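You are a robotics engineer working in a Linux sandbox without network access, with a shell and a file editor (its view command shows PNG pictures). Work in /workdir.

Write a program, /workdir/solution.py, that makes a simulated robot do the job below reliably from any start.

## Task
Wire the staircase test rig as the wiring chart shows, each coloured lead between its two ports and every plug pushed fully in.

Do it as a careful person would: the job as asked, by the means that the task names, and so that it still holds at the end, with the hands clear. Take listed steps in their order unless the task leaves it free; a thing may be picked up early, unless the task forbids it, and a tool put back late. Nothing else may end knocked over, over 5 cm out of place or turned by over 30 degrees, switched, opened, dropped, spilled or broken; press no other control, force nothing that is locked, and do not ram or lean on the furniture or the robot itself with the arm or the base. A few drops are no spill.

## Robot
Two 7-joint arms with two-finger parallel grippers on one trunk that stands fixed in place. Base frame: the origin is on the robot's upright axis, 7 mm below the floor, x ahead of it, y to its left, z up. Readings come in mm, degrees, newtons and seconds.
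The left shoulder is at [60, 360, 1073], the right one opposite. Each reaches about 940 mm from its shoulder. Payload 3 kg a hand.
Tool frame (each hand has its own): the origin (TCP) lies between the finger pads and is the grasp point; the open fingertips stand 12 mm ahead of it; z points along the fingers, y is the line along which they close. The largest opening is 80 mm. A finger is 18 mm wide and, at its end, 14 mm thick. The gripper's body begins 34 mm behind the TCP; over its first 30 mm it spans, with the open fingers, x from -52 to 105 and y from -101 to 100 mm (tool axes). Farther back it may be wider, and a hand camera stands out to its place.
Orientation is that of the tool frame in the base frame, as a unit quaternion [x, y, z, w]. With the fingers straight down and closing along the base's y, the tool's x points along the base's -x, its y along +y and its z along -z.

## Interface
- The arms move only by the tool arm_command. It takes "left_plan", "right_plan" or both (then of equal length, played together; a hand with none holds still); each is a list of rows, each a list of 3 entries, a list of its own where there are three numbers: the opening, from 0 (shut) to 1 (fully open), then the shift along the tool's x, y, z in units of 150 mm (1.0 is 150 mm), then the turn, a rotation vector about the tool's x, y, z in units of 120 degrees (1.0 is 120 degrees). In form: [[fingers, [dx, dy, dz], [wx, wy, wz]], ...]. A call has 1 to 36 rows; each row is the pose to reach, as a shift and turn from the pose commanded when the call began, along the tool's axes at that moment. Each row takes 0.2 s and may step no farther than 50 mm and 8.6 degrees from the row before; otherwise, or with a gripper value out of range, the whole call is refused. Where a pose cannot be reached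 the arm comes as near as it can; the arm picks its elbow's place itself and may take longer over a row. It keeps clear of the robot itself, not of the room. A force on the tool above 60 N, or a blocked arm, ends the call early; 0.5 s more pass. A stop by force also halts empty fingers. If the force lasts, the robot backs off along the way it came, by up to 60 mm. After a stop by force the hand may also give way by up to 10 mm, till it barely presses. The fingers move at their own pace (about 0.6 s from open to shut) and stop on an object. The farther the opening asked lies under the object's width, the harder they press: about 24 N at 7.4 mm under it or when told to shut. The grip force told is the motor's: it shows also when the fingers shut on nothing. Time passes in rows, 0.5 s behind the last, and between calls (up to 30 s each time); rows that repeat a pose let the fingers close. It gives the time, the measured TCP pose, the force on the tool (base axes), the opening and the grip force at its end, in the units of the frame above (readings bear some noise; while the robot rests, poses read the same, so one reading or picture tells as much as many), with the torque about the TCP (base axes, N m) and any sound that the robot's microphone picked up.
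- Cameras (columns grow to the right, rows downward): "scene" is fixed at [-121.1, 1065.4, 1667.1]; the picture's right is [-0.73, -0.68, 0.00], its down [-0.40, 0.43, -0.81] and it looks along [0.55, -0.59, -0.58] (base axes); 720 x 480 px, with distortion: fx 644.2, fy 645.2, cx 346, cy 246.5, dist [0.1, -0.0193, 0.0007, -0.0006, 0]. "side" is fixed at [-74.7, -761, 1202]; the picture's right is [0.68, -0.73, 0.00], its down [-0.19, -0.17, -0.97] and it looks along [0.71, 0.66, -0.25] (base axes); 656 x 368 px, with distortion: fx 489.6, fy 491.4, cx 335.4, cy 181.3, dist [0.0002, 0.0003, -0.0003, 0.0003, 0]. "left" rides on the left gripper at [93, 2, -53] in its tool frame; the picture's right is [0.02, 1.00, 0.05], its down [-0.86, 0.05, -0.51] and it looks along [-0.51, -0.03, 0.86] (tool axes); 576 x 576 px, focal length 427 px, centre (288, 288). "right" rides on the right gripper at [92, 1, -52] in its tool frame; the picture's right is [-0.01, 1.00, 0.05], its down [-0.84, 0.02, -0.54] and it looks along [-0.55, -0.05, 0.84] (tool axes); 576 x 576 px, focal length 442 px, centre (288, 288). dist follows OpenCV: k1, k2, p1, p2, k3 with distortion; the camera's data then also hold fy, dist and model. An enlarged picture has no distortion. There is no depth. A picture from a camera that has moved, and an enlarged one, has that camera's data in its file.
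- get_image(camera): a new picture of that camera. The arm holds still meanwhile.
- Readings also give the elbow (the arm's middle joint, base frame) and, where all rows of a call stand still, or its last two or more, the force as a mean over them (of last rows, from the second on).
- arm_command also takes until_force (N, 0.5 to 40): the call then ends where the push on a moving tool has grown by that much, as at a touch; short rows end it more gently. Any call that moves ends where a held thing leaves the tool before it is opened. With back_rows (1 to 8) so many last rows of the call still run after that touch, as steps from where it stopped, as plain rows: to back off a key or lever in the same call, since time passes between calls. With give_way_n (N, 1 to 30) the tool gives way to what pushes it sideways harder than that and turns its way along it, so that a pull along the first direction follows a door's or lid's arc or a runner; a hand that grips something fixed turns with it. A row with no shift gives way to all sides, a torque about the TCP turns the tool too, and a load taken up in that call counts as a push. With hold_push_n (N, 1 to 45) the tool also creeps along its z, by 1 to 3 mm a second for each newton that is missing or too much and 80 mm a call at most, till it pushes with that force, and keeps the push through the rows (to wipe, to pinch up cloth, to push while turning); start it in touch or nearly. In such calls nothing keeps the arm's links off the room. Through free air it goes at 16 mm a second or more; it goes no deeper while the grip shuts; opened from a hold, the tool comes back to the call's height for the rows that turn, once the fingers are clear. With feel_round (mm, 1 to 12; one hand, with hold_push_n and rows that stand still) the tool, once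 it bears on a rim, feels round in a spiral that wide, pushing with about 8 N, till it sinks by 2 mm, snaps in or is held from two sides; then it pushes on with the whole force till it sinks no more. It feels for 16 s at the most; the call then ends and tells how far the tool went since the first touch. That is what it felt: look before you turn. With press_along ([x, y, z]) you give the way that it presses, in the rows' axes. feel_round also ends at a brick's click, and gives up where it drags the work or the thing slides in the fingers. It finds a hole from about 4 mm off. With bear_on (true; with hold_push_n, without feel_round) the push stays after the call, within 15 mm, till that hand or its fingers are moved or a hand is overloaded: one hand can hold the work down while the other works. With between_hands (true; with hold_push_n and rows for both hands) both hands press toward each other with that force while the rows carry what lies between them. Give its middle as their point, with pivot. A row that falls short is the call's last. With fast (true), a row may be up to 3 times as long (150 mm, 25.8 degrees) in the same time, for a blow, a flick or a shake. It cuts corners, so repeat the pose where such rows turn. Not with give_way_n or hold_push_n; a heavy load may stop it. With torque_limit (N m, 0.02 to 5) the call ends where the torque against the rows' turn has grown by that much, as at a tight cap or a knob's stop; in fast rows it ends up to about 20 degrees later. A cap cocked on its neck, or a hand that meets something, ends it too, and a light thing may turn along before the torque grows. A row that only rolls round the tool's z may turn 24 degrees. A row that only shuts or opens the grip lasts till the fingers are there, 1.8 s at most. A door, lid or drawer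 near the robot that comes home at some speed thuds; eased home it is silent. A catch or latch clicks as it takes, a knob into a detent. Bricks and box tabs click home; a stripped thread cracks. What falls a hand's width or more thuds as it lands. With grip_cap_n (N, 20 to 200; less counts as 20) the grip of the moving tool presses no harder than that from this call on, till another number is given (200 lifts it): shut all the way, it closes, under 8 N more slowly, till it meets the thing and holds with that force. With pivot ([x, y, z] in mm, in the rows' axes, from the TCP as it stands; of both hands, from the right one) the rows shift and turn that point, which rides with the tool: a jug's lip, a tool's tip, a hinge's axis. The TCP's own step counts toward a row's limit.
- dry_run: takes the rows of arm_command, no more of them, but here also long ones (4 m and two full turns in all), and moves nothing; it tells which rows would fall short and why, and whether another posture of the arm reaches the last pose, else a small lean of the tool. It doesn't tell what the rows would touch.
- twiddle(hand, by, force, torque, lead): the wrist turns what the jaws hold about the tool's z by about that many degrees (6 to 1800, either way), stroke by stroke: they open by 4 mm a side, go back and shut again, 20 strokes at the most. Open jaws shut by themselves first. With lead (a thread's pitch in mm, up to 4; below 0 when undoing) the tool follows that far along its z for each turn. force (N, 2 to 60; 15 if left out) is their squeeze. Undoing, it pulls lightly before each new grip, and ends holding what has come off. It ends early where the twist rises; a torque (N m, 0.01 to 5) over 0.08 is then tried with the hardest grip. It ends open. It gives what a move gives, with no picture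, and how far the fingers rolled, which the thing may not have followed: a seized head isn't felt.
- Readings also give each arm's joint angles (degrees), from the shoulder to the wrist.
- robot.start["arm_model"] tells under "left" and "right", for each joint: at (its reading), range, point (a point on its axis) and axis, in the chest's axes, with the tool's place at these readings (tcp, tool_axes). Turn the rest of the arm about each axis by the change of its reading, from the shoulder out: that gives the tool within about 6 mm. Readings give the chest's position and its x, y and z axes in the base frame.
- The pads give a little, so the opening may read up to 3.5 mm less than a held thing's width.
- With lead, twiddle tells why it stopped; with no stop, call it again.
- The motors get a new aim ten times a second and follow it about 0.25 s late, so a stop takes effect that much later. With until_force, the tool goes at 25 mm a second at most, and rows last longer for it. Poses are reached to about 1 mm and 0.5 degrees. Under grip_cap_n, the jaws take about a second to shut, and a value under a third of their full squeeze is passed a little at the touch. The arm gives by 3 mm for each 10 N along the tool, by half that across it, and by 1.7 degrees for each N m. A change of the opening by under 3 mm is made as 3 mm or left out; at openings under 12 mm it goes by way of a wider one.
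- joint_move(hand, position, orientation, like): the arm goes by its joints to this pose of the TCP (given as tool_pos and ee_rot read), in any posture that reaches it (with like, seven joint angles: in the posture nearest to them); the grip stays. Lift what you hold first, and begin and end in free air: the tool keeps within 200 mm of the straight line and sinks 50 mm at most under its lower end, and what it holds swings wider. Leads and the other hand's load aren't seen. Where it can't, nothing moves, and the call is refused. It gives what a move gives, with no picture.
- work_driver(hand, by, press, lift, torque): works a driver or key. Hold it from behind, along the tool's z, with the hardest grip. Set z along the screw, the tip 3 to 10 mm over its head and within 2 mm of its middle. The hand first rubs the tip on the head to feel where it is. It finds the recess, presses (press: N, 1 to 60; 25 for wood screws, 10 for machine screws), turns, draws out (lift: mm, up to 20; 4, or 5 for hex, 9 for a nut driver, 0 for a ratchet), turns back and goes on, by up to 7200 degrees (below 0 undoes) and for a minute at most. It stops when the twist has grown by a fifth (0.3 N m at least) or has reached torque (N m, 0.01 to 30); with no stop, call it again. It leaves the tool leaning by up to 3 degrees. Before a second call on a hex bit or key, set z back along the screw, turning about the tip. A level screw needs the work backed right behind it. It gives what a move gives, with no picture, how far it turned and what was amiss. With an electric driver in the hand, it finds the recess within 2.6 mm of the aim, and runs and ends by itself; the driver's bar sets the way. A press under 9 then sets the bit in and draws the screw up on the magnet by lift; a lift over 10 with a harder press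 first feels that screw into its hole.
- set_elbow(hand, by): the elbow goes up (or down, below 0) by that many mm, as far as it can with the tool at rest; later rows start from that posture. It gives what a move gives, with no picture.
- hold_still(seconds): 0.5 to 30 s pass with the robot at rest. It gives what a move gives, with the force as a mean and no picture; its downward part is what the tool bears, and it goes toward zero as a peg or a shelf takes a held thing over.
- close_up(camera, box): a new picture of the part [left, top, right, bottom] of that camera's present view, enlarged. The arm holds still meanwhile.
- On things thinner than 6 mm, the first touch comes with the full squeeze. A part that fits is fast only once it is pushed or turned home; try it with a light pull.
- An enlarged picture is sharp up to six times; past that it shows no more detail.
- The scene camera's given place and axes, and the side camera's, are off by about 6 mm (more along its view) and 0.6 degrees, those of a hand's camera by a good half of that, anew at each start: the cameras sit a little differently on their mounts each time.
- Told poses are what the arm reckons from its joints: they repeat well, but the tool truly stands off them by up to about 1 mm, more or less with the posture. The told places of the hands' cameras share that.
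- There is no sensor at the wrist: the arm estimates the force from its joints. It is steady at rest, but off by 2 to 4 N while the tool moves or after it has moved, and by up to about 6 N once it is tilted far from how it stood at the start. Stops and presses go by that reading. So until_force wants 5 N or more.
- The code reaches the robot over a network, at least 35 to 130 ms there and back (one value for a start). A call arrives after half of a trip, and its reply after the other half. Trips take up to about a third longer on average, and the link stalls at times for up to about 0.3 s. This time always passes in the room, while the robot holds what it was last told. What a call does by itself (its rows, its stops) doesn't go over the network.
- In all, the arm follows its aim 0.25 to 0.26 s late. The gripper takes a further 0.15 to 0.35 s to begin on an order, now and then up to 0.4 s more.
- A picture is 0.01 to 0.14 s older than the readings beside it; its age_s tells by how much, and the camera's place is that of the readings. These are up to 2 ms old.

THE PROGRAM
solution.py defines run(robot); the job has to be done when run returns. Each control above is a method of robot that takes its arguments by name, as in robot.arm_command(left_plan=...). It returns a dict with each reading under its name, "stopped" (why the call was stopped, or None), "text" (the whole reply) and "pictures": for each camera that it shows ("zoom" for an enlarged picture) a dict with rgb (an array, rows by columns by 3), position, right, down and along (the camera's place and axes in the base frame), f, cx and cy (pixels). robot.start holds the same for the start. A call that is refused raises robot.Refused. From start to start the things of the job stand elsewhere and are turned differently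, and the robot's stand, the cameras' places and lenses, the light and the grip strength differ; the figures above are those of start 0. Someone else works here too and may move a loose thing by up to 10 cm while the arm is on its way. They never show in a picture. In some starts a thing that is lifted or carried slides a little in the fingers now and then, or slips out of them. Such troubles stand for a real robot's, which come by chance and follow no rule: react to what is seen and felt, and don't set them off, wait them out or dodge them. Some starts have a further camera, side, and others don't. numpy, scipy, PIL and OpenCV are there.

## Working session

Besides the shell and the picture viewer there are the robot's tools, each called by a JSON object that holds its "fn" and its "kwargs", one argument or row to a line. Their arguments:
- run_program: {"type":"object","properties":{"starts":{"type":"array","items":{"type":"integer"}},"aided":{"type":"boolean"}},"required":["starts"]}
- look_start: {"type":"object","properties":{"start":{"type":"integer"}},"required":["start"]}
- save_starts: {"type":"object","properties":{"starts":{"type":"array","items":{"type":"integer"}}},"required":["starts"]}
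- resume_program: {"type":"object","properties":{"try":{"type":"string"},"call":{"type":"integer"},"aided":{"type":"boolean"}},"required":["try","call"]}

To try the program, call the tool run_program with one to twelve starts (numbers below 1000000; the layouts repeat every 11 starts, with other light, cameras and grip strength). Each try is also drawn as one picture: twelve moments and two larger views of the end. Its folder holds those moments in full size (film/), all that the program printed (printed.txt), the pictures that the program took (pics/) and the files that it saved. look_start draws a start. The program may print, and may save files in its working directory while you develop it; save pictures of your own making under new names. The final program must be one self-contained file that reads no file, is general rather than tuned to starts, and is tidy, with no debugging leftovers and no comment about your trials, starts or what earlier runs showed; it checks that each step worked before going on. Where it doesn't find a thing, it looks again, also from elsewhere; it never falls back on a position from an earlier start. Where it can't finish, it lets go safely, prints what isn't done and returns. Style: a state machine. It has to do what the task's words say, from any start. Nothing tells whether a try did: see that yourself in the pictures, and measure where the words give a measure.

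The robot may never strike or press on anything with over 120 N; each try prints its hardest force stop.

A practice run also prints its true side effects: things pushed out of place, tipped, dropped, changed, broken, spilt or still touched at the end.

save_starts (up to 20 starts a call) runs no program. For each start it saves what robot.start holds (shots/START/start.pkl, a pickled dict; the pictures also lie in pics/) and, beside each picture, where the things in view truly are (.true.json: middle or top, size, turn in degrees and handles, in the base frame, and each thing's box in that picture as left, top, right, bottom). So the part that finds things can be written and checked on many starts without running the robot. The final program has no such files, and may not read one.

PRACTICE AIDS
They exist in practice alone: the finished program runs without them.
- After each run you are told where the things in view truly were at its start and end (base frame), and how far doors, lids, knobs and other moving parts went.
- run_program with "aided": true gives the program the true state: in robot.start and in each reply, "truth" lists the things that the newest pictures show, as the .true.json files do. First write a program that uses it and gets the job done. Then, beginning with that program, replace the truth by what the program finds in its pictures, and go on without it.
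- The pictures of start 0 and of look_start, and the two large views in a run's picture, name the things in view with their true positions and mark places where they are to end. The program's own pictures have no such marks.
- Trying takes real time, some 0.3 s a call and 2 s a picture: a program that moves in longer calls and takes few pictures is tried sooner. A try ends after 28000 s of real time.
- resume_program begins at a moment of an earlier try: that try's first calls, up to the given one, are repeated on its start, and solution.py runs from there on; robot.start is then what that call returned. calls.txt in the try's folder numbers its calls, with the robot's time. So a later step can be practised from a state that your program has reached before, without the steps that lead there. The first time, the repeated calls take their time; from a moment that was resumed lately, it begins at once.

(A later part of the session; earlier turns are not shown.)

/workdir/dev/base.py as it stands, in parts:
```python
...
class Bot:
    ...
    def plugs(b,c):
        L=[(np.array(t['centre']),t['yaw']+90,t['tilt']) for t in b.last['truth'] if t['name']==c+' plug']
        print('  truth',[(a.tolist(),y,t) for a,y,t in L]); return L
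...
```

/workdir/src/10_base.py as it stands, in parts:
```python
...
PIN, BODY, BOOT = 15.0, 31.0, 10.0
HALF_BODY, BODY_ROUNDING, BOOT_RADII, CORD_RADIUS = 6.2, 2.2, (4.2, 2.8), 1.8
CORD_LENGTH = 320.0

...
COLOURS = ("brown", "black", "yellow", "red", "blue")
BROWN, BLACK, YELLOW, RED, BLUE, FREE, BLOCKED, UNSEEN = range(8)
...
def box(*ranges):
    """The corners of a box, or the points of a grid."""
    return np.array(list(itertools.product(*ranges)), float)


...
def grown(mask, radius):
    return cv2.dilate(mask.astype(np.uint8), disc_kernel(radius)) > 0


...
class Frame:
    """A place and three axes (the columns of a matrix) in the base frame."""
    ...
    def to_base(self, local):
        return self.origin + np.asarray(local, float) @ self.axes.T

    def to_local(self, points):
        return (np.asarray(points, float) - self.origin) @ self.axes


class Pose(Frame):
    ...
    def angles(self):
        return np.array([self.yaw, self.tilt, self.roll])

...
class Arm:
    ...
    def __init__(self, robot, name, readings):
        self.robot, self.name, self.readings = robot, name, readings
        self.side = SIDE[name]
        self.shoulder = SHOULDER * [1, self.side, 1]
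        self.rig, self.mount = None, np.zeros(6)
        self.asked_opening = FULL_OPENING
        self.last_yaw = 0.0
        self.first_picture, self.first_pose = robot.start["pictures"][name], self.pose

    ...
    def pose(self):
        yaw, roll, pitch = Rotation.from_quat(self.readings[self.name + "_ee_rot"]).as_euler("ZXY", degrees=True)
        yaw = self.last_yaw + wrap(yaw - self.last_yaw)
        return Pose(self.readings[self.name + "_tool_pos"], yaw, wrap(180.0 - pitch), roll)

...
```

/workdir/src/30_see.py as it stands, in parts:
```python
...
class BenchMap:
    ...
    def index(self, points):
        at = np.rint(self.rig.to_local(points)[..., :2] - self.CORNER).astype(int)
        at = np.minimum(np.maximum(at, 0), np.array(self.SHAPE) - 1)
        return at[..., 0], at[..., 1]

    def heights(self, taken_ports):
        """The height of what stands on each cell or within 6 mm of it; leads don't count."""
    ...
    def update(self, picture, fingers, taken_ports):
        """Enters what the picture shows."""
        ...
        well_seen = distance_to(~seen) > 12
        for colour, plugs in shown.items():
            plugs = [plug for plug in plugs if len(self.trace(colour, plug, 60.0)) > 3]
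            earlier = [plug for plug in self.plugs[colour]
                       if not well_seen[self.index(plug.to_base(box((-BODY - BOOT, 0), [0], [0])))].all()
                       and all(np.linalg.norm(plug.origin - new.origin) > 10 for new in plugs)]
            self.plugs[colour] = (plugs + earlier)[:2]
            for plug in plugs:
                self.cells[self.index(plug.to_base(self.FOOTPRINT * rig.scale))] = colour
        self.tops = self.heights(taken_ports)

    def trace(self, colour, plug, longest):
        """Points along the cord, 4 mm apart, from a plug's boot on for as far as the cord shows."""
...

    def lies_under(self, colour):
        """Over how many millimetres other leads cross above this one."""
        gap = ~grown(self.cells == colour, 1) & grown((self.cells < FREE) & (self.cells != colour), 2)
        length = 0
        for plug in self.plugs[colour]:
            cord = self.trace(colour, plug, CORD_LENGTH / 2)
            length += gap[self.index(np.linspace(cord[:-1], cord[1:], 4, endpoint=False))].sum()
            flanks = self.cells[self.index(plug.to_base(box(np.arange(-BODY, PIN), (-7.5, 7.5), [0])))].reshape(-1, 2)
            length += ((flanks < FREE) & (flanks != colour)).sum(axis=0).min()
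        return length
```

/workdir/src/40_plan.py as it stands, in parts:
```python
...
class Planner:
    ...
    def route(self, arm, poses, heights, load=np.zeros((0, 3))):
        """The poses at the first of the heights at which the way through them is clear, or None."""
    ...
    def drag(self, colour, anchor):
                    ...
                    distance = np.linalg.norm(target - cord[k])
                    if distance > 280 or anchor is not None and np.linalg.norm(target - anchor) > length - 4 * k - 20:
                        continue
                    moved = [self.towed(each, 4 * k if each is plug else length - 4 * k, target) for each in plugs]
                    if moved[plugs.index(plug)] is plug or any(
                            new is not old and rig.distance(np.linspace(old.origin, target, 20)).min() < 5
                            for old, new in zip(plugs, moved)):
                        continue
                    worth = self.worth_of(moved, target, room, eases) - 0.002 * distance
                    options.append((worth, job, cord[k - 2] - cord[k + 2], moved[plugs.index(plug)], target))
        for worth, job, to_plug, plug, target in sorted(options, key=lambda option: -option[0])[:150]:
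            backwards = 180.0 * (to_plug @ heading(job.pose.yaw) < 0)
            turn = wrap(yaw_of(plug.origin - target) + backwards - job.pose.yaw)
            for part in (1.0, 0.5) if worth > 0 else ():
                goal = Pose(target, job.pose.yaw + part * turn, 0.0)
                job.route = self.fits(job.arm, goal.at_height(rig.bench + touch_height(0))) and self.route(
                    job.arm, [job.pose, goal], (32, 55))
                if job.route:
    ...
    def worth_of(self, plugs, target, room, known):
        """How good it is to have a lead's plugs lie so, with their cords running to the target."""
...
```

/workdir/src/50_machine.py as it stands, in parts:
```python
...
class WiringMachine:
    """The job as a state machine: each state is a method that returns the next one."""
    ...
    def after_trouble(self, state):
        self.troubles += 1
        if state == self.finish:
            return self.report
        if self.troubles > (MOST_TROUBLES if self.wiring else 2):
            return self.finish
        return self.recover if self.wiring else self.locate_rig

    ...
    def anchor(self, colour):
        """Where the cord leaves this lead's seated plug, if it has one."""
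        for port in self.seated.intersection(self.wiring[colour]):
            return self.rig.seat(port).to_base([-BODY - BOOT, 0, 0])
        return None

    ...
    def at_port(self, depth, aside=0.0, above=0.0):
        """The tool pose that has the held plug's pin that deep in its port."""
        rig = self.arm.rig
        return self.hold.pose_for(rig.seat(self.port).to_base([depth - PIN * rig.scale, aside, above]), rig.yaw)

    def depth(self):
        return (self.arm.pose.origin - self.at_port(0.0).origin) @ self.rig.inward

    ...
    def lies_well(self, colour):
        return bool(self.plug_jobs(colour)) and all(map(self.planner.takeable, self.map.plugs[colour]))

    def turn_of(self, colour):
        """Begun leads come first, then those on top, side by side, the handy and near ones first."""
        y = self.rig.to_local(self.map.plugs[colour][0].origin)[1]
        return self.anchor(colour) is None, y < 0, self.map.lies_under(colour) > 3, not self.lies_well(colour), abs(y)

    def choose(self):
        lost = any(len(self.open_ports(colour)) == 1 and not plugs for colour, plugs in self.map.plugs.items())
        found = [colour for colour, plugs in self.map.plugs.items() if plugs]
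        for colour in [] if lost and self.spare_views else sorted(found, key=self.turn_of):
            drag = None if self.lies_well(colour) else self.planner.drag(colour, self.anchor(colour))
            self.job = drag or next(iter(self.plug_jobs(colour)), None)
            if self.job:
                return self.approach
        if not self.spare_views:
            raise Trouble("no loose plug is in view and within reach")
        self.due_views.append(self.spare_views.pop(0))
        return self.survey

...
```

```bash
            self.port = self.port_for(job.colour, near[0])
            self.job = self.planner.plug_grip(job.colour, near[0], self.port)
            return self.grip if self.job and self.job.arm is job.arm else self.choose
        if not self.planner.holds_only(job.colour, job.pose, job.opening):
            self.planner.failed_grips.append(job.pose)
            return self.survey_anew()
        return self.grip if self.planner.free_opening(job.pose, [job.opening], None) else self.choose

    def grip(self):
        arm, job = self.arm, self.job
        self.planner.failed_grips.append(job.pose)
        if not arm.can_follow(job.pose):
            raise Trouble("the grip is out of reach")
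        arm.asked_opening = job.opening
        arm.move(job.pose.at_height(self.rig.bench + ROCKER_HEIGHT), step=10.0)
        self.creep(job.pose.shifted(6.0 * UP))
        arm.move(job.pose.shifted(-3.0 * UP), step=1.5, until_force=6.0)
        if arm.pose.origin[2] > job.pose.origin[2] + (4.5 if job.plug else 2.5):
            raise Trouble("a finger came down on something")
        arm.move(arm.pose.shifted(0.5 * UP))
        width = arm.set_fingers(0.0) / self.rig.scale
        if not (10.3 < width < 13.5 if job.plug else 1.2 < width < 8.0):
            raise Trouble(f"the fingers closed to {arm.opening} mm")
        self.planner.failed_grips.pop()
        if not job.plug:
            return self.drag
        self.hold = Hold(arm.pose, job.plug)
        self.map.plugs[job.colour].remove(job.plug)
        seat = self.at_port(PIN)
        return self.carry if arm.reaches(seat) else self.set_down

    def drag(self):
        self.creep(*self.job.route, force=10.0)
        self.let_go()
        return self.survey_anew()

    # Carrying.

    def carry_to(self, goal):
        route = self.planner.carry_route(self.arm, self.hold, goal)
        if not route:
            raise Trouble("there is no clear way for the plug")
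        self.creep(*route, force=10.0)
        if self.arm.opening < 1.5 * HALF_BODY:
            raise Trouble("the plug has slipped from the fingers")

    def carry(self):
        self.carry_to(self.at_port(HOVER_DEPTH))
        self.attempts = 0
        return self.aim

    def set_down(self):
        """Lays the plug in front of the rig, for a new grip by the arm that is nearer to its port."""
        colour = self.colour_of(self.port)
        taker = self.planner.nearest_first(self.rig.ports[self.port])[0]
        place = self.planner.resting_place(colour, self.arm, self.hold, taker, self.port, self.anchor(colour))
        if not place:
            raise Trouble("there is no free place for the plug")
        self.carry_to(place)
        self.let_go()
        return self.survey_anew()

    # Plugging in.

    def aim(self):
        """The other hand's camera finds how the plug sits in the fingers, and where the port is."""
        arm, rig = self.arm, self.arm.rig
        self.attempts += 1
        if self.attempts > 4:
            return self.set_down
        self.creep(self.at_port(HOVER_DEPTH, above=HOVER_RISE))
        picture = self.watch_port()
        watched = self.other_arm.rig
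        discs = find_discs(picture, watched, watched.ports[self.port], (22, 16), 4.0, 0.6, upper_part=True)
        disc = discs[0] if len(discs) else picture.project(watched.ports[self.port])
        self.sight_offset = disc - picture.project(rig.ports[self.port])
        picture.centre += self.sight_offset
        expected = self.hold.plug_at(arm.pose)
        plug, share, _ = fit_plug(picture, colour_strength(picture, self.colour_of(self.port)),
                                  picture.covering(*arm.fingers(1.5)[arm.side > 0::2]), expected, self.map.solids,
                                  rig.leftward, [(15, 9, 1.5, 45, 5), (2, 2, 0.25, 5, 1)])
        if share < 0.35:
            return self.set_down
        hold, self.hold = self.hold, Hold(arm.pose, plug)
        ahead, _, above = rig.axes.T @ (rig.ports[self.port] - self.at_port(PIN).origin)
        if not (8 < self.hold.tilt < 30 and 15 < ahead < 33 and above < -2 and arm.reaches(self.at_port(PIN - 8))):
            return self.set_down
        return self.aim if abs(self.hold.tilt - hold.tilt) > 6 else self.insert

    def insert(self):
        """Feels the pin into the port with a light push."""
        for aside, above in ((0, 0), (0, 1.7), (0, -1.7), (2, 0), (-2, 0)):
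            before = self.at_port(-4.0, aside, above)
            self.creep(before)
            self.arm.move(before.shifted(self.rig.inward))
            self.arm.move(self.at_port(9.0, aside, above), step=1.0, until_force=10.0)
            if self.depth() > 2.2:
                self.attempts = 0
                return self.push
        return self.aim

    def push(self):
        arm, inward = self.arm, self.arm.rig.inward
        self.seated.add(self.port)
        arm.move(arm.pose.shifted((PIN + 8.0 - self.depth()) * inward), step=1.0, until_force=40.0)
        load = -arm.force @ inward
        if load > 6.0:
            arm.move(arm.pose.shifted(-load / ARM_STIFFNESS * inward), step=2.0)
        arm.set_fingers(22.0)
        self.rise()
        return self.check_seat

    def check_seat(self):
        if self.sight_offset is None:
            return self.inspect
        picture = self.watch_port()
        picture.centre += self.sight_offset
        gap = self.gap_at(picture, self.port, self.rig.leftward)
        if gap is None:
            self.seated.discard(self.port)
            raise Trouble("the plug is not in its port")
        if gap > SEATED_GAP and self.attempts < 2:
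            return self.take_by_boot(gap)
        return self.survey_anew()

    def take_by_boot(self, gap):
        """Grips a plug that stands out of its port just behind its body, so as to push on that."""
        arm, rig = self.arm, self.arm.rig
        self.attempts += 1
        plug = Frame(rig.seat(self.port).to_base([-gap, 0, 0]), rig.axes)
        pose = Pose(plug.to_base([-BODY * rig.scale - 14.0, 0, 6.0]), rig.yaw, 10.0)
        self.hold = Hold(pose, plug)
        arm.asked_opening = 22.0
        self.travel(arm, pose.at_height(rig.bench + SAFE_HEIGHT))
        self.creep(pose)
        arm.set_fingers(0.0)
        return self.push

    # The end.

    def inspect(self):
        """Looks down on all the plugs once more."""
        for arm in (self.arm, self.other_arm):
            picture = self.look_from(arm, arm.rig.spot(-80, arm.side * 108, 235), arm.rig.spot(-20, arm.side * 108))
            for port in np.flatnonzero(arm.side * PORT_Y > 0).tolist():
                gap = self.gap_at(picture, port, UP)
                if gap is None:
                    self.seated.discard(port)
                    raise Trouble("a plug has left its port")
                if gap > 1.5 * SEATED_GAP and self.attempts < 4:
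                    self.port, self.sight_offset = port, None
                    return self.take_by_boot(gap)
        return self.finish

    def recover(self):
        self.let_go()
        self.park(self.other_arm)
        self.park(self.arm)
        return self.survey_anew()

    def finish(self):
        self.let_go()
        self.park(self.other_arm)
        self.park(self.arm)
        return self.report

    def report(self):
        undone = [COLOURS[colour] for colour in range(len(COLOURS)) if not self.wiring or self.open_ports(colour)]
        print(f"Not done: these leads are not fully plugged in: {', '.join(undone)}." if undone else "All leads are in.")


def run(robot):
    WiringMachine(robot).run()
E
cat > tmp/t3.py <<'E'
exec(open('dev/data.py').read())
import time
np.set_printoptions(precision=1,suppress=True,linewidth=200)
class FR: pass
ims=[]
for s in (1,2,4,9):
  run=f'runs/007_start{s}'
  r=FR(); r.start=pickle.load(open(f'shots/{s}/start.pkl','rb')); r.Refused=KeyError
  M=WiringMachine(r); M.wiring={0: [2, 3], 1: [0, 5], 2: [1, 6], 3: [7, 8], 4: [4, 9]}
  for h,n in (('right','over'),('left','over')):
    p,rig,o=survey(run,f'{h}_{n}'); st=o[f'{h}_{n}']['state']; M.arms[h].rig=rig
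    if M.map is None: M.rig=rig; M.map=BenchMap(rig); M.planner=Planner(M.map,list(M.arms.values()))
    t=time.time(); M.map.update(p,FakeArm(st,h).fingers(3),[]); print('update',time.time()-t)
  im=draw_map(M.map)
  for c in range(5):
    t=time.time(); print(s,COLOURS[c],len(M.map.plugs[c]),M.turn_of(c),M.map.lies_under(c),[(j.arm.name,j.opening) for j in M.plug_jobs(c)],[M.planner.takeable(p) for p in M.map.plugs[c]])
    a,b=M.map.plugs[c]; tr=M.map.trace(c,a,400); print('   length',4*np.linalg.norm(tr-b.to_base([-41*rig.scale,0,0]),axis=1).argmin()/rig.scale)
    if not M.lies_well(c):
        j=M.planner.drag(c,None); print('   drag',time.time()-t,j and (rig.to_local(j.pose.origin),j.pose.angles,j.opening,rig.to_local(j.route[-1].origin),j.route[-1].angles))
        if j: draw_job(im,M.map,j)
  ims.append(im)
cv2.imwrite('tmp/m.png',cv2.resize(np.vstack(ims),None,fx=.7,fy=.7,interpolation=cv2.INTER_AREA))
E
python3 - <<'E'
s=open('/workdir/dev/data.py').read()
s=s.replace("m.trace(c,p)","m.trace(c,p,160)")
s+='''
def draw_job(im,m,j):
    P=lambda X: np.column_stack(m.index(np.atleast_2d(X))[::-1]).astype(np.int32)
    cv2.polylines(im,[cv2.convexHull(P(j.pose.to_base(HAND)))],True,(200,0,200),1)
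    for s in (1,-1): cv2.polylines(im,[cv2.convexHull(P(j.pose.to_base(box((-9,9),(s*j.opening/2,s*(j.opening/2+14)),[12]))))],True,(200,0,200),1)
    if j.route: cv2.arrowedLine(im,tuple(P(j.pose.origin)[0].tolist()),tuple(P(j.route[-1].origin)[0].tolist()),(200,0,200),1)
'''
open('/workdir/dev/data.py','w').write(s)
E
python3 tmp/t3.py
```

```text
update 0.5098886489868164
update 0.5830848217010498
1 brown 2 (True, np.False_, np.True_, True, np.float64(272.01857455033036)) 33 [] [False, False]
   length 333.1791183628109
   drag 0.6496071815490723 (array([ 54.8, 307.1, -15.4]), array([-67.,  10.,   0.]), np.float64(22.392304845413264), array([-105.8,  314.6,    2.8]), array([-8.2,  0. ,  0. ]))
1 black 2 (True, np.False_, np.False_, False, np.float64(461.3080154594016)) 0 [('left', 26.0), ('left', 26.0)] [True, True]
   length 333.1791183628109
1 yellow 2 (True, np.False_, np.True_, True, np.float64(386.4960335954418)) 7 [] [True, True]
   length 325.2462822113154
   drag 0.8528509140014648 (array([ 19.7, 349.7, -15.4]), array([45., 10.,  0.]), np.float64(30.392304845413264), array([-165.8,  279.5,   25.8]), array([17.9,  0. ,  0. ]))
1 red 2 (True, np.True_, np.False_, True, np.float64(235.86668595849804)) 0 [] [False, False]
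   length 329.21270028706317
   drag 0.3606584072113037 (array([  76.1, -272.2,  -15.4]), array([89., 25.,  0.]), np.float64(45.70666412135806), array([ -14.5, -490.2,    1.4]), array([52.6,  0. ,  0. ]))
1 blue 2 (True, np.True_, np.False_, True, np.float64(330.65143626672403)) 0 [] [False, False]
   length 333.1791183628109
   drag 0.7448067665100098 (array([  48. , -351.4,  -16.7]), array([-11.,  10.,   0.]), np.float64(20.0), array([-104.5, -455.4,    1.4]), array([16.1,  0. ,  0. ]))
update 0.5640518665313721
update 0.5501425266265869
2 brown 2 (True, np.False_, np.False_, True, np.float64(252.6826890903174)) 0 [] [False, False]
   length 331.3158407045131
   drag 0.7616696357727051 (array([-116.6,  384.8,  -15.5]), array([-36.,  10.,   0.]), np.float64(20.0), array([-164.6,  490.7,    2.6]), array([-55.3,   0. ,   0. ]))
2 black 2 (True, np.False_, np.False_, False, np.float64(460.6551771170646)) 0 [('left', 26.0), ('left', 26.0)] [True, True]
   length 331.3158407045131
2 yellow 2 (True, np.False_, np.False_, True, np.float64(320.7457442258431)) 0 [] [False, False]
   length 323.4273683067866
   drag 0.7844810485839844 (array([ -7.5, 380.6, -15.5]), array([-43.2,  10. ,   0. ]), np.float64(20.0), array([-134.7,  385.7,    2.6]), array([-18.3,   0. ,   0. ]))
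2 red 2 (True, np.True_, np.True_, True, np.float64(278.3373504298389)) 18 [] [False, False]
   length 323.4273683067866
   drag 0.582261323928833 (array([  58.6, -381.3,  -15.7]), array([-39.2,  10. ,   0. ]), np.float64(12.0), array([-135.4, -524.3,    2.4]), array([23.5,  0. ,  0. ]))
2 blue 2 (True, np.True_, np.True_, True, np.float64(352.5835134780656)) 27 [] [False, True]
   length 335.2600769033764
   drag 0.664325475692749 (array([ -23. , -296.3,  -14.4]), array([107.7,  25. ,   0. ]), np.float64(30.392304845413264), array([-165.4, -524.3,    2.4]), array([156.9,   0. ,   0. ]))
update 0.4407382011413574
update 0.5997183322906494
4 brown 2 (True, np.False_, np.False_, True, np.float64(272.61320296453124)) 0 [] [False, False]
   length 332.9602827770655
   drag 0.6283979415893555 (array([-19.1, 293.6, -14.1]), array([-24.2,  25. ,   0. ]), np.float64(30.392304845413264), array([ 13. , 560.6,   2.7]), array([-80.1,   0. ,   0. ]))
4 black 2 (True, np.False_, np.False_, False, np.float64(476.5311147449087)) 0 [('left', 26.0), ('left', 26.0)] [True, True]
   length 332.9602827770655
4 yellow 2 (True, np.False_, np.False_, False, np.float64(407.99582933032804)) 0 [('left', 26.0), ('left', 26.0)] [True, True]
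   length 325.03265699665917
4 red 2 (True, np.True_, np.False_, True, np.float64(320.471678983806)) 2 [] [False, False]
   length 321.068844106456
   drag 0.6169254779815674 (array([ 107.9, -371. ,  -15.6]), array([22.8, 10. ,  0. ]), np.float64(12.0), array([ -14.1, -524.5,    2.5]), array([37.7,  0. ,  0. ]))
4 blue 2 (True, np.True_, np.False_, True, np.float64(346.90425676225027)) 2 [] [True, False]
   length 336.92409566726866
   drag 0.777076244354248 (array([ -66.1, -349.1,  -15.6]), array([ 0.5, 10. ,  0. ]), np.float64(20.0), array([-164.2, -489.9,    2.5]), array([28.9,  0. ,  0. ]))
update 0.5088660717010498
update 0.6113746166229248
9 brown 2 (True, np.False_, np.True_, True, np.float64(269.6754392944478)) 26 [] [False, False]
   length 336.8938383066452
   drag 0.5380153656005859 (array([ -7.9, 320.5, -15. ]), array([-81.2,  10. ,   0. ]), np.float64(12.0), array([-160.9,  526.3,    3.1]), array([-43.4,   0. ,   0. ]))
9 black 2 (True, np.False_, np.False_, True, np.float64(441.41212619409345)) 0 [] [False, False]
   length 336.8938383066452
   drag 0.7259225845336914 (array([ 11.8, 523.8, -15. ]), array([-11.2,  10. ,   0. ]), np.float64(20.0), array([-101. ,  491.1,    3.1]), array([1.1, 0. , 0. ]))
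9 yellow 2 (True, np.False_, np.False_, True, np.float64(350.51726137403716)) 0 [('left', 26.0)] [False, True]
   length 328.87255644220124
   drag 0.6860442161560059 (array([  9.8, 301.1, -13.7]), array([-38.5,  25. ,   0. ]), np.float64(45.70666412135806), array([-161.2,  421.3,    3.1]), array([-16.,   0.,   0.]))
9 red 2 (True, np.True_, np.False_, True, np.float64(277.32460332045304)) 0 [] [False, False]
   length 332.8831973744232
   drag 0.7492794990539551 (array([-107.9, -307.8,  -13.8]), array([-0., 10.,  0.]), np.float64(20.0), array([-103.6, -523.9,    4.4]), array([62.8,  0. ,  0. ]))
9 blue 2 (True, np.True_, np.False_, True, np.float64(406.92350356287074)) 0 [('right', 26.0)] [True, False]
   length 340.9044792388671
   drag 0.6993670463562012 (array([ -41.7, -510.2,  -13.8]), array([21.8, 10. ,  0. ]), np.float64(20.0), array([-103.6, -558.9,    4.4]), array([28.4,  0. ,  0. ]))
```

View /workdir/tmp/m.png

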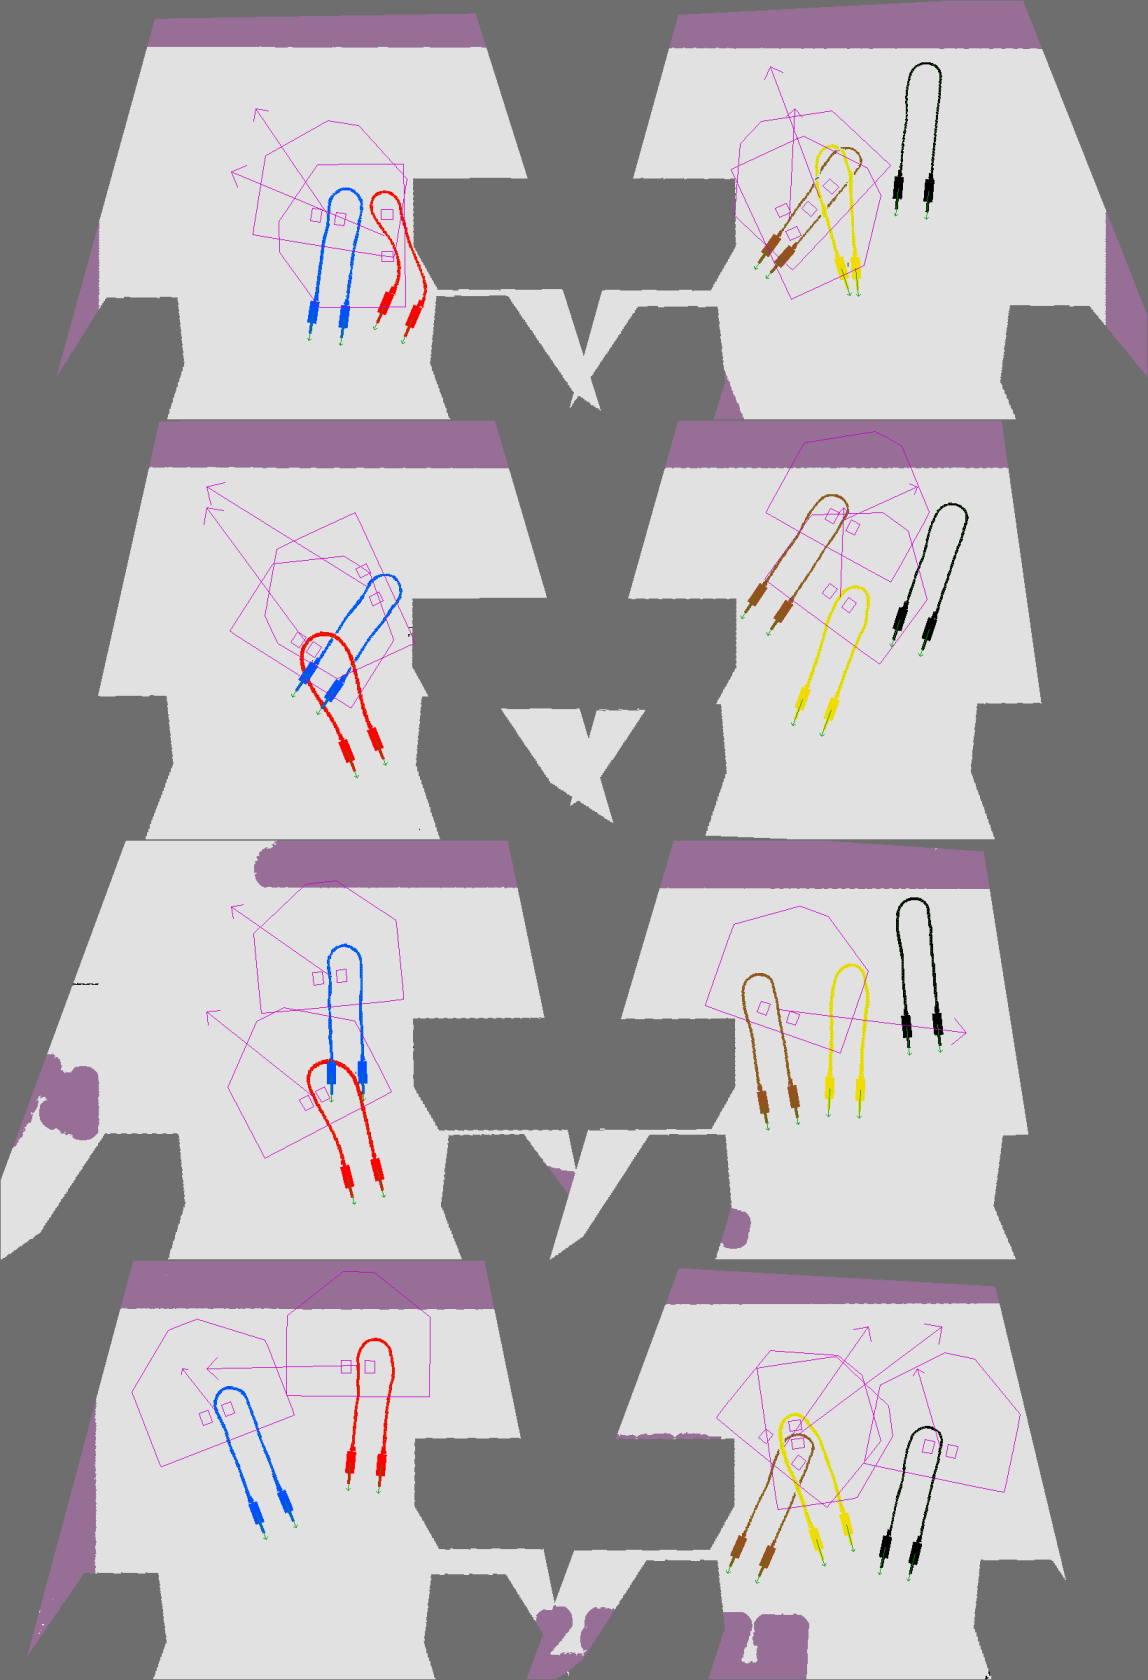

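```bash
cd /workdir && python3 - <<'E'
s=open('src/30_see.py').read()
s=s.replace('''                self.cells[self.index(plug.to_base(self.FOOTPRINT * rig.scale))] = colour
''','''                at = self.index(plug.to_base(self.FOOTPRINT * rig.scale))
                self.cells[at] = np.where(self.cells[at] < FREE, self.cells[at], colour)
''')
a=s.index('    def lies_under')
s=s[:a]+'''    def lies_under(self, colour):
        """Over how many millimetres other leads cross above this one."""
        gap = ~grown(self.cells == colour, 1) & grown((self.cells < FREE) & (self.cells != colour), 1)
        length = 0
        for plug in self.plugs[colour]:
            line = np.vstack([plug.to_base(box(np.arange(PIN, -BODY - BOOT, -4), [0], [0])),
                              self.trace(colour, plug, CORD_LENGTH / 2)])
            length += gap[self.index(np.linspace(line[:-1], line[1:], 4, endpoint=False))].sum()
        return length


'''
open('src/30_see.py','w').write(s)
s=open('src/10_base.py').read().replace("CORD_LENGTH = 320.0","CORD_LENGTH = 330.0"); open('src/10_base.py','w').write(s)
s=open('src/50_machine.py').read()
s=s.replace('''        return self.anchor(colour) is None, y < 0, self.map.lies_under(colour) > 3, not self.lies_well(colour), abs(y)''','''        covered = max(self.map.lies_under(colour), 1)
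        return self.anchor(colour) is None, y < 0, covered, not self.lies_well(colour), abs(y)''')
open('src/50_machine.py','w').write(s)
s=open('src/40_plan.py').read()
s=s.replace('''                    worth = self.worth_of(moved, target, room, eases) - 0.002 * distance
''','''                    crossing = np.mean(room[self.map.index(np.linspace(cord[k], target, 60))] < 2)
                    effort = distance * (0.002 + 0.01 * crossing) + 0.008 * abs(job.opening - 20)
                    worth = self.worth_of(moved, target, room, eases) - effort
''')
open('src/40_plan.py','w').write(s)
E
cat > dev/tail.py <<'E'


import pickle, io, zlib, time, traceback, base64

def snap_dump(M):
    class P(pickle.Pickler):
        def persistent_id(s, o):
            if isinstance(o, type) and globals().get(o.__name__) is o and o.__module__ == Frame.__module__: return ('cls', o.__name__)
            if o is M.robot: return ('robot',)
            if isinstance(o, np.ndarray) and o.size > 200000 and not (M.map is not None and o is M.map.cells): return ('big', o.shape)
    f = io.BytesIO(); P(f).dump(M.__dict__); return zlib.compress(f.getvalue())

def snap_load(blob, robot):
    class U(pickle.Unpickler):
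        def persistent_load(s, p):
            return globals()[p[1]] if p[0] == 'cls' else robot if p[0] == 'robot' else np.zeros(p[1], np.uint8)
    M = Traced.__new__(Traced); M.__dict__.update(U(io.BytesIO(zlib.decompress(blob))).load())
    if M.map is not None:
        old = dict(M.map.__dict__); M.map.__init__(old['rig']); M.map.cells, M.map.plugs = old['cells'], old['plugs']; M.map.tops = M.map.heights(M.seated)
    return M

class Recorder:
    def __init__(s, robot):
        s.robot, s.start, s.Refused, s.n = robot, robot.start, robot.Refused, 0
        s.f = open('record.pkl', 'wb')
    def put(s, *item):
        pickle.dump(item, s.f); s.f.flush()
    def __getattr__(s, name):
        def call(**kw):
            s.n += 1
            try: rep = getattr(s.robot, name)(**kw)
            except s.Refused as e:
                s.put('call', name, kw, str(e)); raise
            r = dict(rep); r['pictures'] = {k: dict(v, rgb=cv2.imencode('.png', v['rgb'])[1]) for k, v in (rep.get('pictures') or {}).items()}
            s.put('call', name, kw, r)
            return rep
        return call

class Traced(WiringMachine):
    def go(M, state):
        while state:
            name = state.__name__; R = M.arm.readings
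            if hasattr(M.robot, 'put'): M.robot.put('state', name, M.robot.n, snap_dump(M))
            info = ''
            if name in ('approach',): info = f"{COLOURS[M.job.colour]} {'plug' if M.job.plug else 'cord'} {M.job.arm.name} {M.rig.to_local(M.job.pose.origin)[:2].round()} {M.job.pose.angles[:2].round()} op {M.job.opening:.0f}" + (f" -> {M.rig.to_local(M.job.route[-1].origin)[:2].round()}" if M.job.route else '')
            if name in ('insert',): info = f"port {M.port} tilt {M.hold.tilt:.1f} place {M.hold.place.round(1)}"
            if name in ('push',): info = f"depth {M.depth():.1f} off {(M.rig.axes.T @ (M.arm.pose.origin - M.at_port(0).origin))[1:].round(1)}"
            print(f"[{M.robot.n} {R['clock']:.0f}s] {name} {info}")
            try: state = state()
            except (Trouble, M.robot.Refused) as trouble:
                print(f"  TROUBLE {name}: {trouble} | {R.get('stopped')}")
                state = M.after_trouble(state)
            if M.troubles > DEV_TROUBLES or R['clock'] > DEV_CLOCK: print('DEV STOP'); break
    def gap_at(M, *a):
        gap = WiringMachine.gap_at(M, *a); print('   gap', a[1], gap if gap is None else round(gap, 2)); return gap

DEV_TROUBLES, DEV_CLOCK, RESUME = 8, 2500, None
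#OPTIONS

def run(robot):
    robot = Recorder(robot); t = time.time()
    try:
        if RESUME:
            M = snap_load(base64.b64decode(RESUME[2]), robot); robot.n = RESUME[1]; M.arm.readings.update({k: v for k, v in robot.start.items() if k != 'pictures'}); M.go(getattr(M, RESUME[0]))
        else:
            M = Traced(robot); M.go(M.locate_rig)
    except Exception:
        traceback.print_exc(file=__import__('sys').stdout)
    print('real', round(time.time() - t)); print(' ' * 3000)
E
cat > dev/build.sh <<'E'
#!/bin/bash
# usage: build.sh [final] | build.sh "python options"
cd /workdir
if [ "$1" = final ]; then cat src/*.py > solution.py; else (cat src/*.py; sed "s/^#OPTIONS/$1/" dev/tail.py) > solution.py; fi
python3 -m pyflakes solution.py 2>/dev/null; python3 -c "import ast;ast.parse(open('solution.py').read())"; wc -l solution.py
E
chmod +x dev/build.sh; python3 tmp/t3.py | grep -v -e length -e update | cut -c1-170 | grep -v drag; dev/build.sh "DEV_CLOCK=330; DEV_TROUBLES=3"
```

```text
1 brown 2 (True, np.False_, np.int64(26), True, np.float64(272.01857455033036)) 26 [] [False, False]
1 black 2 (True, np.False_, 1, False, np.float64(461.3080154594016)) 0 [('left', 26.0), ('left', 26.0)] [True, True]
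1 yellow 2 (True, np.False_, np.int64(4), True, np.float64(386.4960335954418)) 4 [] [True, True]
1 red 2 (True, np.True_, 1, True, np.float64(235.86668595849804)) 0 [] [False, False]
1 blue 2 (True, np.True_, 1, True, np.float64(330.65143626672403)) 0 [] [False, False]
2 brown 2 (True, np.False_, 1, True, np.float64(252.6826890903174)) 0 [] [False, False]
2 black 2 (True, np.False_, 1, False, np.float64(460.6551771170646)) 0 [('left', 26.0), ('left', 26.0)] [True, True]
2 yellow 2 (True, np.False_, 1, True, np.float64(320.7457442258431)) 0 [] [False, False]
2 red 2 (True, np.True_, 1, True, np.float64(278.3373504298389)) 0 [] [False, False]
2 blue 2 (True, np.True_, np.int64(23), True, np.float64(352.5835134780656)) 23 [] [False, True]
4 brown 2 (True, np.False_, 1, True, np.float64(272.61320296453124)) 0 [] [False, False]
4 black 2 (True, np.False_, 1, False, np.float64(476.5311147449087)) 0 [('left', 26.0), ('left', 26.0)] [True, True]
4 yellow 2 (True, np.False_, 1, False, np.float64(407.99582933032804)) 0 [('left', 26.0), ('left', 26.0)] [True, True]
4 red 2 (True, np.True_, 1, True, np.float64(320.471678983806)) 0 [] [False, False]
4 blue 2 (True, np.True_, np.int64(4), True, np.float64(346.90425676225027)) 4 [] [True, False]
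9 brown 2 (True, np.False_, np.int64(23), True, np.float64(269.6754392944478)) 23 [] [False, False]
9 black 2 (True, np.False_, 1, True, np.float64(441.41212619409345)) 0 [] [False, False]
9 yellow 2 (True, np.False_, 1, True, np.float64(350.51726137403716)) 0 [('left', 26.0)] [False, True]
9 red 2 (True, np.True_, 1, True, np.float64(277.32460332045304)) 0 [] [False, False]
9 blue 2 (True, np.True_, 1, True, np.float64(406.92350356287074)) 0 [('right', 26.0)] [True, False]
1394 solution.py
```

{"fn": "run_program", "kwargs": {
  "starts": [0,1,2,4],
  "aided": true
}}

```text
start 0: the program ran to its end; ended at 345 s after 169 calls; force stops 0; side effects: none; picture: runs/009_start0/film.png
truly, at the start (base frame, mm): brown test lead middle [561.0, 393.0, 750.0]; brown plug middle [673.0, 399.0, 754.0], turned -98.0 degrees; brown plug middle [667.0, 356.0, 754.0], turned -98.0 degrees; black test lead middle [612.0, 614.0, 750.0]; black plug middle [721.0, 587.0, 754.0], turned -115.0 degrees; black plug middle [702.0, 547.0, 754.0], turned -115.0 degrees; yellow test lead middle [769.0, 366.0, 750.0]; yellow plug middle [866.0, 413.0, 754.0], turned -68.0 degrees; yellow plug middle [883.0, 372.0, 754.0], turned -68.0 degrees; red test lead middle [716.0, -240.0, 750.0]; red plug middle [816.0, -191.0, 754.0], turned -76.0 degrees; red plug middle [827.0, -234.0, 754.0], turned -76.0 degrees; blue test lead middle [745.0, -308.0, 750.0]; blue plug middle [856.0, -296.0, 754.0], turned -95.0 degrees; blue plug middle [853.0, -340.0, 754.0], turned -95.0 degrees; left test rig rocker middle [738.0, 248.0, 826.0], turned to -6.0 degrees (shut -6.0, open 6.0)
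truly, at the end (base frame, mm): brown test lead middle [591.0, 149.0, 765.0]; brown plug middle [699.0, 146.0, 776.0], turned -77.0 degrees; brown plug middle [688.0, 197.0, 776.0], turned -77.0 degrees; black test lead middle [622.0, 150.0, 765.0]; black plug middle [720.0, 58.0, 776.0], turned -77.0 degrees; black plug middle [670.0, 272.0, 776.0], turned -76.0 degrees; yellow test lead middle [609.0, 514.0, 750.0]; yellow plug middle [713.0, 489.0, 754.0], turned -109.0 degrees; red test lead middle [716.0, -240.0, 750.0]; red plug middle [816.0, -191.0, 754.0], turned -76.0 degrees; red plug middle [827.0, -234.0, 754.0], turned -76.0 degrees; blue test lead middle [745.0, -308.0, 750.0]; blue plug middle [856.0, -296.0, 754.0], turned -95.0 degrees; blue plug middle [853.0, -340.0, 754.0], turned -95.0 degrees; left test rig rocker middle [738.0, 248.0, 826.0], turned to -6.0 degrees (shut -6.0, open 6.0)
truly, parts that move: left test rig rocker turns from -6 (shut) to 6 (open) degrees: -6 at the start, -6 to -6 on the way, -6 at the end; right test rig rocker turns from -6 (shut) to 6 (open) degrees: -6 at the start, -6 to -6 on the way, -6 at the end

start 1: the program ran to its end; ended at 333 s after 154 calls; force stops 0; side effects: sr yellow b is still touched; picture: runs/009_start1/film.png
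truly, at the start (base frame, mm): brown test lead middle [769.0, 257.0, 749.0]; brown plug middle [862.0, 198.0, 751.0], turned -132.0 degrees; brown plug middle [846.0, 179.0, 751.0], turned -127.0 degrees; black test lead middle [665.0, 402.0, 747.0]; black plug middle [777.0, 409.0, 751.0], turned -98.0 degrees; black plug middle [771.0, 365.0, 751.0], turned -98.0 degrees; yellow test lead middle [775.0, 277.0, 749.0]; yellow plug middle [883.0, 302.0, 751.0], turned -87.0 degrees; yellow plug middle [883.0, 282.0, 751.0], turned -76.0 degrees; red test lead middle [822.0, -350.0, 747.0]; red plug middle [933.0, -334.0, 751.0], turned -117.0 degrees; red plug middle [913.0, -374.0, 751.0], turned -117.0 degrees; blue test lead middle [819.0, -434.0, 747.0]; blue plug middle [930.0, -433.0, 751.0], turned -101.0 degrees; blue plug middle [922.0, -476.0, 751.0], turned -101.0 degrees; right test rig rocker middle [791.0, -162.0, 823.0], turned to -6.0 degrees (shut -6.0, open 6.0)
truly, at the end (base frame, mm): brown test lead middle [788.0, 297.0, 749.0]; brown plug middle [907.0, 258.0, 751.0], turned -144.0 degrees; brown plug middle [797.0, 175.0, 751.0], turned -147.0 degrees; black test lead middle [657.0, -10.0, 766.0]; black plug middle [732.0, -122.0, 773.0], turned -91.0 degrees; black plug middle [739.0, 96.0, 773.0], turned -91.0 degrees; yellow test lead middle [611.0, 169.0, 760.0]; yellow plug middle [704.0, 306.0, 751.0], turned -39.0 degrees; yellow plug middle [678.0, 60.0, 795.0], turned -92.0 degrees; red test lead middle [822.0, -350.0, 747.0]; red plug middle [933.0, -334.0, 751.0], turned -117.0 degrees; red plug middle [913.0, -374.0, 751.0], turned -117.0 degrees; blue test lead middle [819.0, -434.0, 747.0]; blue plug middle [930.0, -433.0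, 751.0], turned -101.0 degrees; blue plug middle [922.0, -476.0, 751.0], turned -101.0 degrees; left test rig rocker middle [798.0, 56.0, 823.0], turned to -6.0 degrees (shut -6.0, open 6.0)
truly, parts that move: right test rig rocker turns from -6 (shut) to 6 (open) degrees: -6 at the start, -6 to -6 on the way, -6 at the end; left test rig rocker turns from -6 (shut) to 6 (open) degrees: -6 at the start, -6 to -6 on the way, -6 at the end

start 2: the program ran to its end; ended at 333 s after 160 calls; force stops 0; side effects: sr yellow b is still touched; picture: runs/009_start2/film.png
truly, at the start (base frame, mm): brown test lead middle [666.0, 187.0, 742.0]; brown plug middle [764.0, 132.0, 746.0], turned -130.0 degrees; brown plug middle [735.0, 99.0, 746.0], turned -130.0 degrees; black test lead middle [707.0, 366.0, 742.0]; black plug middle [815.0, 337.0, 746.0], turned -116.0 degrees; black plug middle [795.0, 298.0, 746.0], turned -116.0 degrees; yellow test lead middle [803.0, 214.0, 742.0]; yellow plug middle [911.0, 185.0, 746.0], turned -117.0 degrees; yellow plug middle [891.0, 145.0, 746.0], turned -117.0 degrees; red test lead middle [777.0, -513.0, 748.0]; red plug middle [875.0, -464.0, 746.0], turned -75.0 degrees; red plug middle [887.0, -507.0, 746.0], turned -75.0 degrees; blue test lead middle [701.0, -462.0, 742.0]; blue plug middle [797.0, -519.0, 746.0], turned -132.0 degrees; blue plug middle [768.0, -552.0, 746.0], turned -132.0 degrees; right test rig rocker middle [751.0, -230.0, 819.0], turned to -6.0 degrees (shut -6.0, open 6.0)
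truly, at the end (base frame, mm): brown test lead middle [666.0, 187.0, 742.0]; brown plug middle [764.0, 132.0, 746.0], turned -130.0 degrees; brown plug middle [735.0, 99.0, 746.0], turned -130.0 degrees; black test lead middle [634.0, 188.0, 744.0]; black plug middle [725.0, 339.0, 746.0], turned -35.0 degrees; black plug middle [661.0, 22.0, 746.0], turned -141.0 degrees; yellow test lead middle [610.0, -104.0, 773.0]; yellow plug middle [718.0, -5.0, 768.0], turned -96.0 degrees; yellow plug middle [632.0, -216.0, 790.0], turned -97.0 degrees; red test lead middle [777.0, -513.0, 748.0]; red plug middle [875.0, -464.0, 746.0], turned -75.0 degrees; red plug middle [887.0, -507.0, 746.0], turned -75.0 degrees; blue test lead middle [701.0, -462.0, 742.0]; blue plug middle [797.0, -519.0, 746.0], turned -132.0 degrees; blue plug middle [768.0, -552.0, 746.0], turned -132.0 degrees; right test rig rocker middle [751.0, -230.0, 819.0], turned to -6.0 degrees (shut -6.0, open 6.0)
truly, parts that move: right test rig rocker turns from -6 (shut) to 6 (open) degrees: -6 at the start, -6 to -6 on the way, -6 at the end; left test rig rocker turns from -6 (shut) to 6 (open) degrees: -6 at the start, -6 to -6 on the way, -6 at the end

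start 4: the program ran to its end; ended at 332 s after 179 calls; force stops 0; side effects: none; picture: runs/009_start4/film.png
truly, at the start (base frame, mm): brown test lead middle [744.0, 121.0, 739.0]; brown plug middle [851.0, 153.0, 743.0], turned -85.0 degrees; brown plug middle [855.0, 109.0, 743.0], turned -85.0 degrees; black test lead middle [656.0, 345.0, 739.0]; black plug middle [766.0, 366.0, 743.0], turned -90.0 degrees; black plug middle [765.0, 322.0, 743.0], turned -90.0 degrees; yellow test lead middle [738.0, 241.0, 739.0]; yellow plug middle [849.0, 248.0, 743.0], turned -98.0 degrees; yellow plug middle [843.0, 204.0, 743.0], turned -98.0 degrees; red test lead middle [800.0, -494.0, 742.0]; red plug middle [902.0, -449.0, 743.0], turned -82.0 degrees; red plug middle [909.0, -493.0, 743.0], turned -82.0 degrees; blue test lead middle [652.0, -474.0, 739.0]; blue plug middle [762.0, -459.0, 743.0], turned -94.0 degrees; blue plug middle [759.0, -503.0, 743.0], turned -94.0 degrees; right test rig rocker middle [756.0, -218.0, 815.0], turned to -6.0 degrees (shut -6.0, open 6.0)
truly, at the end (base frame, mm): brown test lead middle [744.0, 121.0, 739.0]; brown plug middle [851.0, 153.0, 743.0], turned -85.0 degrees; brown plug middle [855.0, 109.0, 743.0], turned -85.0 degrees; black test lead middle [656.0, 345.0, 739.0]; black plug middle [766.0, 366.0, 743.0], turned -90.0 degrees; black plug middle [765.0, 322.0, 743.0], turned -90.0 degrees; yellow test lead middle [586.0, -3.0, 751.0]; yellow plug middle [608.0, -86.0, 745.0], turned -111.0 degrees; yellow plug middle [716.0, 4.0, 765.0], turned -95.0 degrees; red test lead middle [800.0, -494.0, 742.0]; red plug middle [902.0, -449.0, 743.0], turned -82.0 degrees; red plug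 middle [909.0, -493.0, 743.0], turned -82.0 degrees; blue test lead middle [652.0, -474.0, 739.0]; blue plug middle [762.0, -459.0, 743.0], turned -94.0 degrees; blue plug middle [759.0, -503.0, 743.0], turned -94.0 degrees; left test rig rocker middle [776.0, -1.0, 815.0], turned to -6.0 degrees (shut -6.0, open 6.0)
truly, parts that move: right test rig rocker turns from -6 (shut) to 6 (open) degrees: -6 at the start, -6 to -6 on the way, -6 at the end; left test rig rocker turns from -6 (shut) to 6 (open) degrees: -6 at the start, -6 to -6 on the way, -6 at the end
```

```bash
cd /workdir; cat > dev/log.sh <<'E'
#!/bin/bash
# compact log
for d in "$@"; do echo "== $d"; grep -v '^ *$' runs/$d/printed.txt | grep -v -e '\] choose' -e '\] check_seat' -e '\] grip' -e '\] survey' -e '\] carry' -e '\] calibrate' -e '\] locate' | sed 's/  */ /g' | cut -c1-230 | tr '\n' ' ' | sed 's/\(\[[0-9]* [0-9]*s\] approach\)/\n\1/g'; echo; done
E
chmod +x dev/log.sh; dev/log.sh 009_start{0,1,2,4}
```

```text
== 009_start0
[28 34s] read_chart  
[39 50s] approach black plug left [ 72. 461.] [-25. 18.] op 26 [49 79s] aim  [52 84s] insert port 0 tilt 16.0 place [-16.8 -0. 13.1] [55 90s] push depth 7.3 off [-0.5 -0.3]  gap 0 -1.2 
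[65 108s] approach black plug left [ 27. 423.] [51. 18.] op 26 [75 142s] aim  [78 147s] insert port 5 tilt 16.0 place [-18. 0. 13.3] [81 153s] push depth 6.5 off [-0.3 0.7]  gap 5 -0.8 
[91 173s] approach brown cord left [-131. 374.] [-9. 10.] op 20 -> [-165. 490.] [99 187s] drag  
[107 206s] approach brown plug left [-83. 358.] [-31. 18.] op 22 [116 230s] aim  [119 234s] insert port 2 tilt 18.3 place [-17.1 0. 14.4] [122 241s] push depth 5.6 off [-0.1 0.5]  gap 2 0.2 
[132 259s] approach brown plug left [-60. 357.] [69. 18.] op 26 [141 286s] aim  [144 290s] insert port 3 tilt 18.9 place [-18.2 0. 14. ] [147 297s] push depth 7.0 off [-0.6 0.1]  gap 3 0.4 
[157 314s] approach yellow cord left [ 31. 275.] [-76. 25.] op 20 -> [-75. 490.] [165 329s] drag  DEV STOP real 399 
== 009_start1
[28 39s] read_chart  
[39 54s] approach black plug left [ 2. 463.] [-7. 18.] op 26 [48 82s] aim  [51 86s] insert port 0 tilt 19.9 place [-16.7 0. 14.8] [54 92s] push depth 7.3 off [ 0.1 -0.8]  gap 0 -0.8 
[64 111s] approach black plug left [-28. 443.] [49. 18.] op 26 [74 146s] aim  [77 151s] insert port 5 tilt 18.8 place [-17.8 0. 14.8] [80 157s] push depth 7.9 off [ 0.3 -0.5]  gap 5 -1.0 
[90 175s] approach yellow cord left [ -1. 394.] [-28. 10.] op 30 -> [-135. 560.] [98 190s] drag  
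[106 212s] approach yellow cord left [-109. 546.] [-35. 10.] op 20 -> [ 15. 455.] 
[112 224s] approach yellow cord left [-149. 571.] [-22. 10.] op 20 -> [ 45. 420.] [120 237s] drag  
[128 262s] approach yellow cord left [ 41. 387.] [51. 10.] op 20 -> [-135. 560.] [136 278s] drag  
[144 303s] approach yellow plug left [-10. 477.] [-19. 18.] op 19 DEV STOP real 401 
== 009_start2
[28 37s] read_chart  
[39 54s] approach black plug left [ 19. 466.] [-25. 18.] op 26 [48 82s] aim  [51 86s] set_down  
[60 107s] approach yellow cord left [ 19. 364.] [-28. 10.] op 20 -> [-165. 525.] [68 121s] drag  
[76 144s] approach yellow plug left [-33. 454.] [-49. 18.] op 19 [85 173s] aim  [88 178s] insert port 1 tilt 24.3 place [-16.3 0. 14.7] [91 184s] push depth 9.3 off [ 0.6 -0.4]  gap 1 -0.2 
[101 201s] approach yellow plug left [-56. 404.] [53. 18.] op 26 [109 214s] set_down  
[118 250s] approach yellow plug left [-132. -66.] [-125. 18.] op 26 [126 264s] set_down  
[134 283s] approach yellow cord right [-116. -32.] [-56. 10.] op 20 -> [-135. -70.] [143 300s] drag  
[151 315s] approach yellow plug right [-126. -63.] [-33. 18.] op 26 DEV STOP real 401 
== 009_start4
[28 36s] read_chart  
[39 52s] approach yellow plug left [ 87. 365.] [-7. 18.] op 26 [49 81s] aim  [52 86s] insert port 1 tilt 17.8 place [-15.8 -0. 13.1] [55 93s] push depth 6.7 off [ 0.1 -0.2]  gap 1 -0.2 
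[65 110s] approach yellow plug left [ 47. 365.] [27. 18.] op 26 [73 123s] set_down  
[82 157s] approach yellow cord left [-112. 42.] [-90. 10.] op 20 -> [-165. 35.] [90 171s] drag  
[98 185s] approach yellow plug right [-119. 56.] [-19. 18.] op 26 
[105 199s] approach yellow plug right [-120. 56.] [-21. 18.] op 26 
[111 208s] approach yellow plug right [-119. 56.] [-21. 18.] op 26 
[117 220s] approach yellow plug right [-120. 56.] [-21. 18.] op 26 
[123 230s] approach yellow plug right [-120. 56.] [-21. 18.] op 26 
[129 240s] approach yellow plug right [-119. 56.] [-21. 18.] op 26 
[135 252s] approach yellow plug right [-120. 56.] [-21. 18.] op 26 
[141 261s] approach yellow plug right [-120. 57.] [-21. 18.] op 26 
[147 273s] approach yellow plug right [-120. 56.] [-23. 18.] op 26 
[153 284s] approach yellow plug right [-120. 56.] [-21. 18.] op 26 
[159 293s] approach yellow plug right [-120. 56.] [-21. 18.] op 26 
[165 304s] approach yellow plug right [-120. 56.] [-21. 18.] op 26 
[171 315s] approach yellow plug right [-120. 56.] [-21. 18.] op 26 
[177 327s] approach yellow plug right [-120. 56.] [-21. 18.] op 26 DEV STOP real 318 
```

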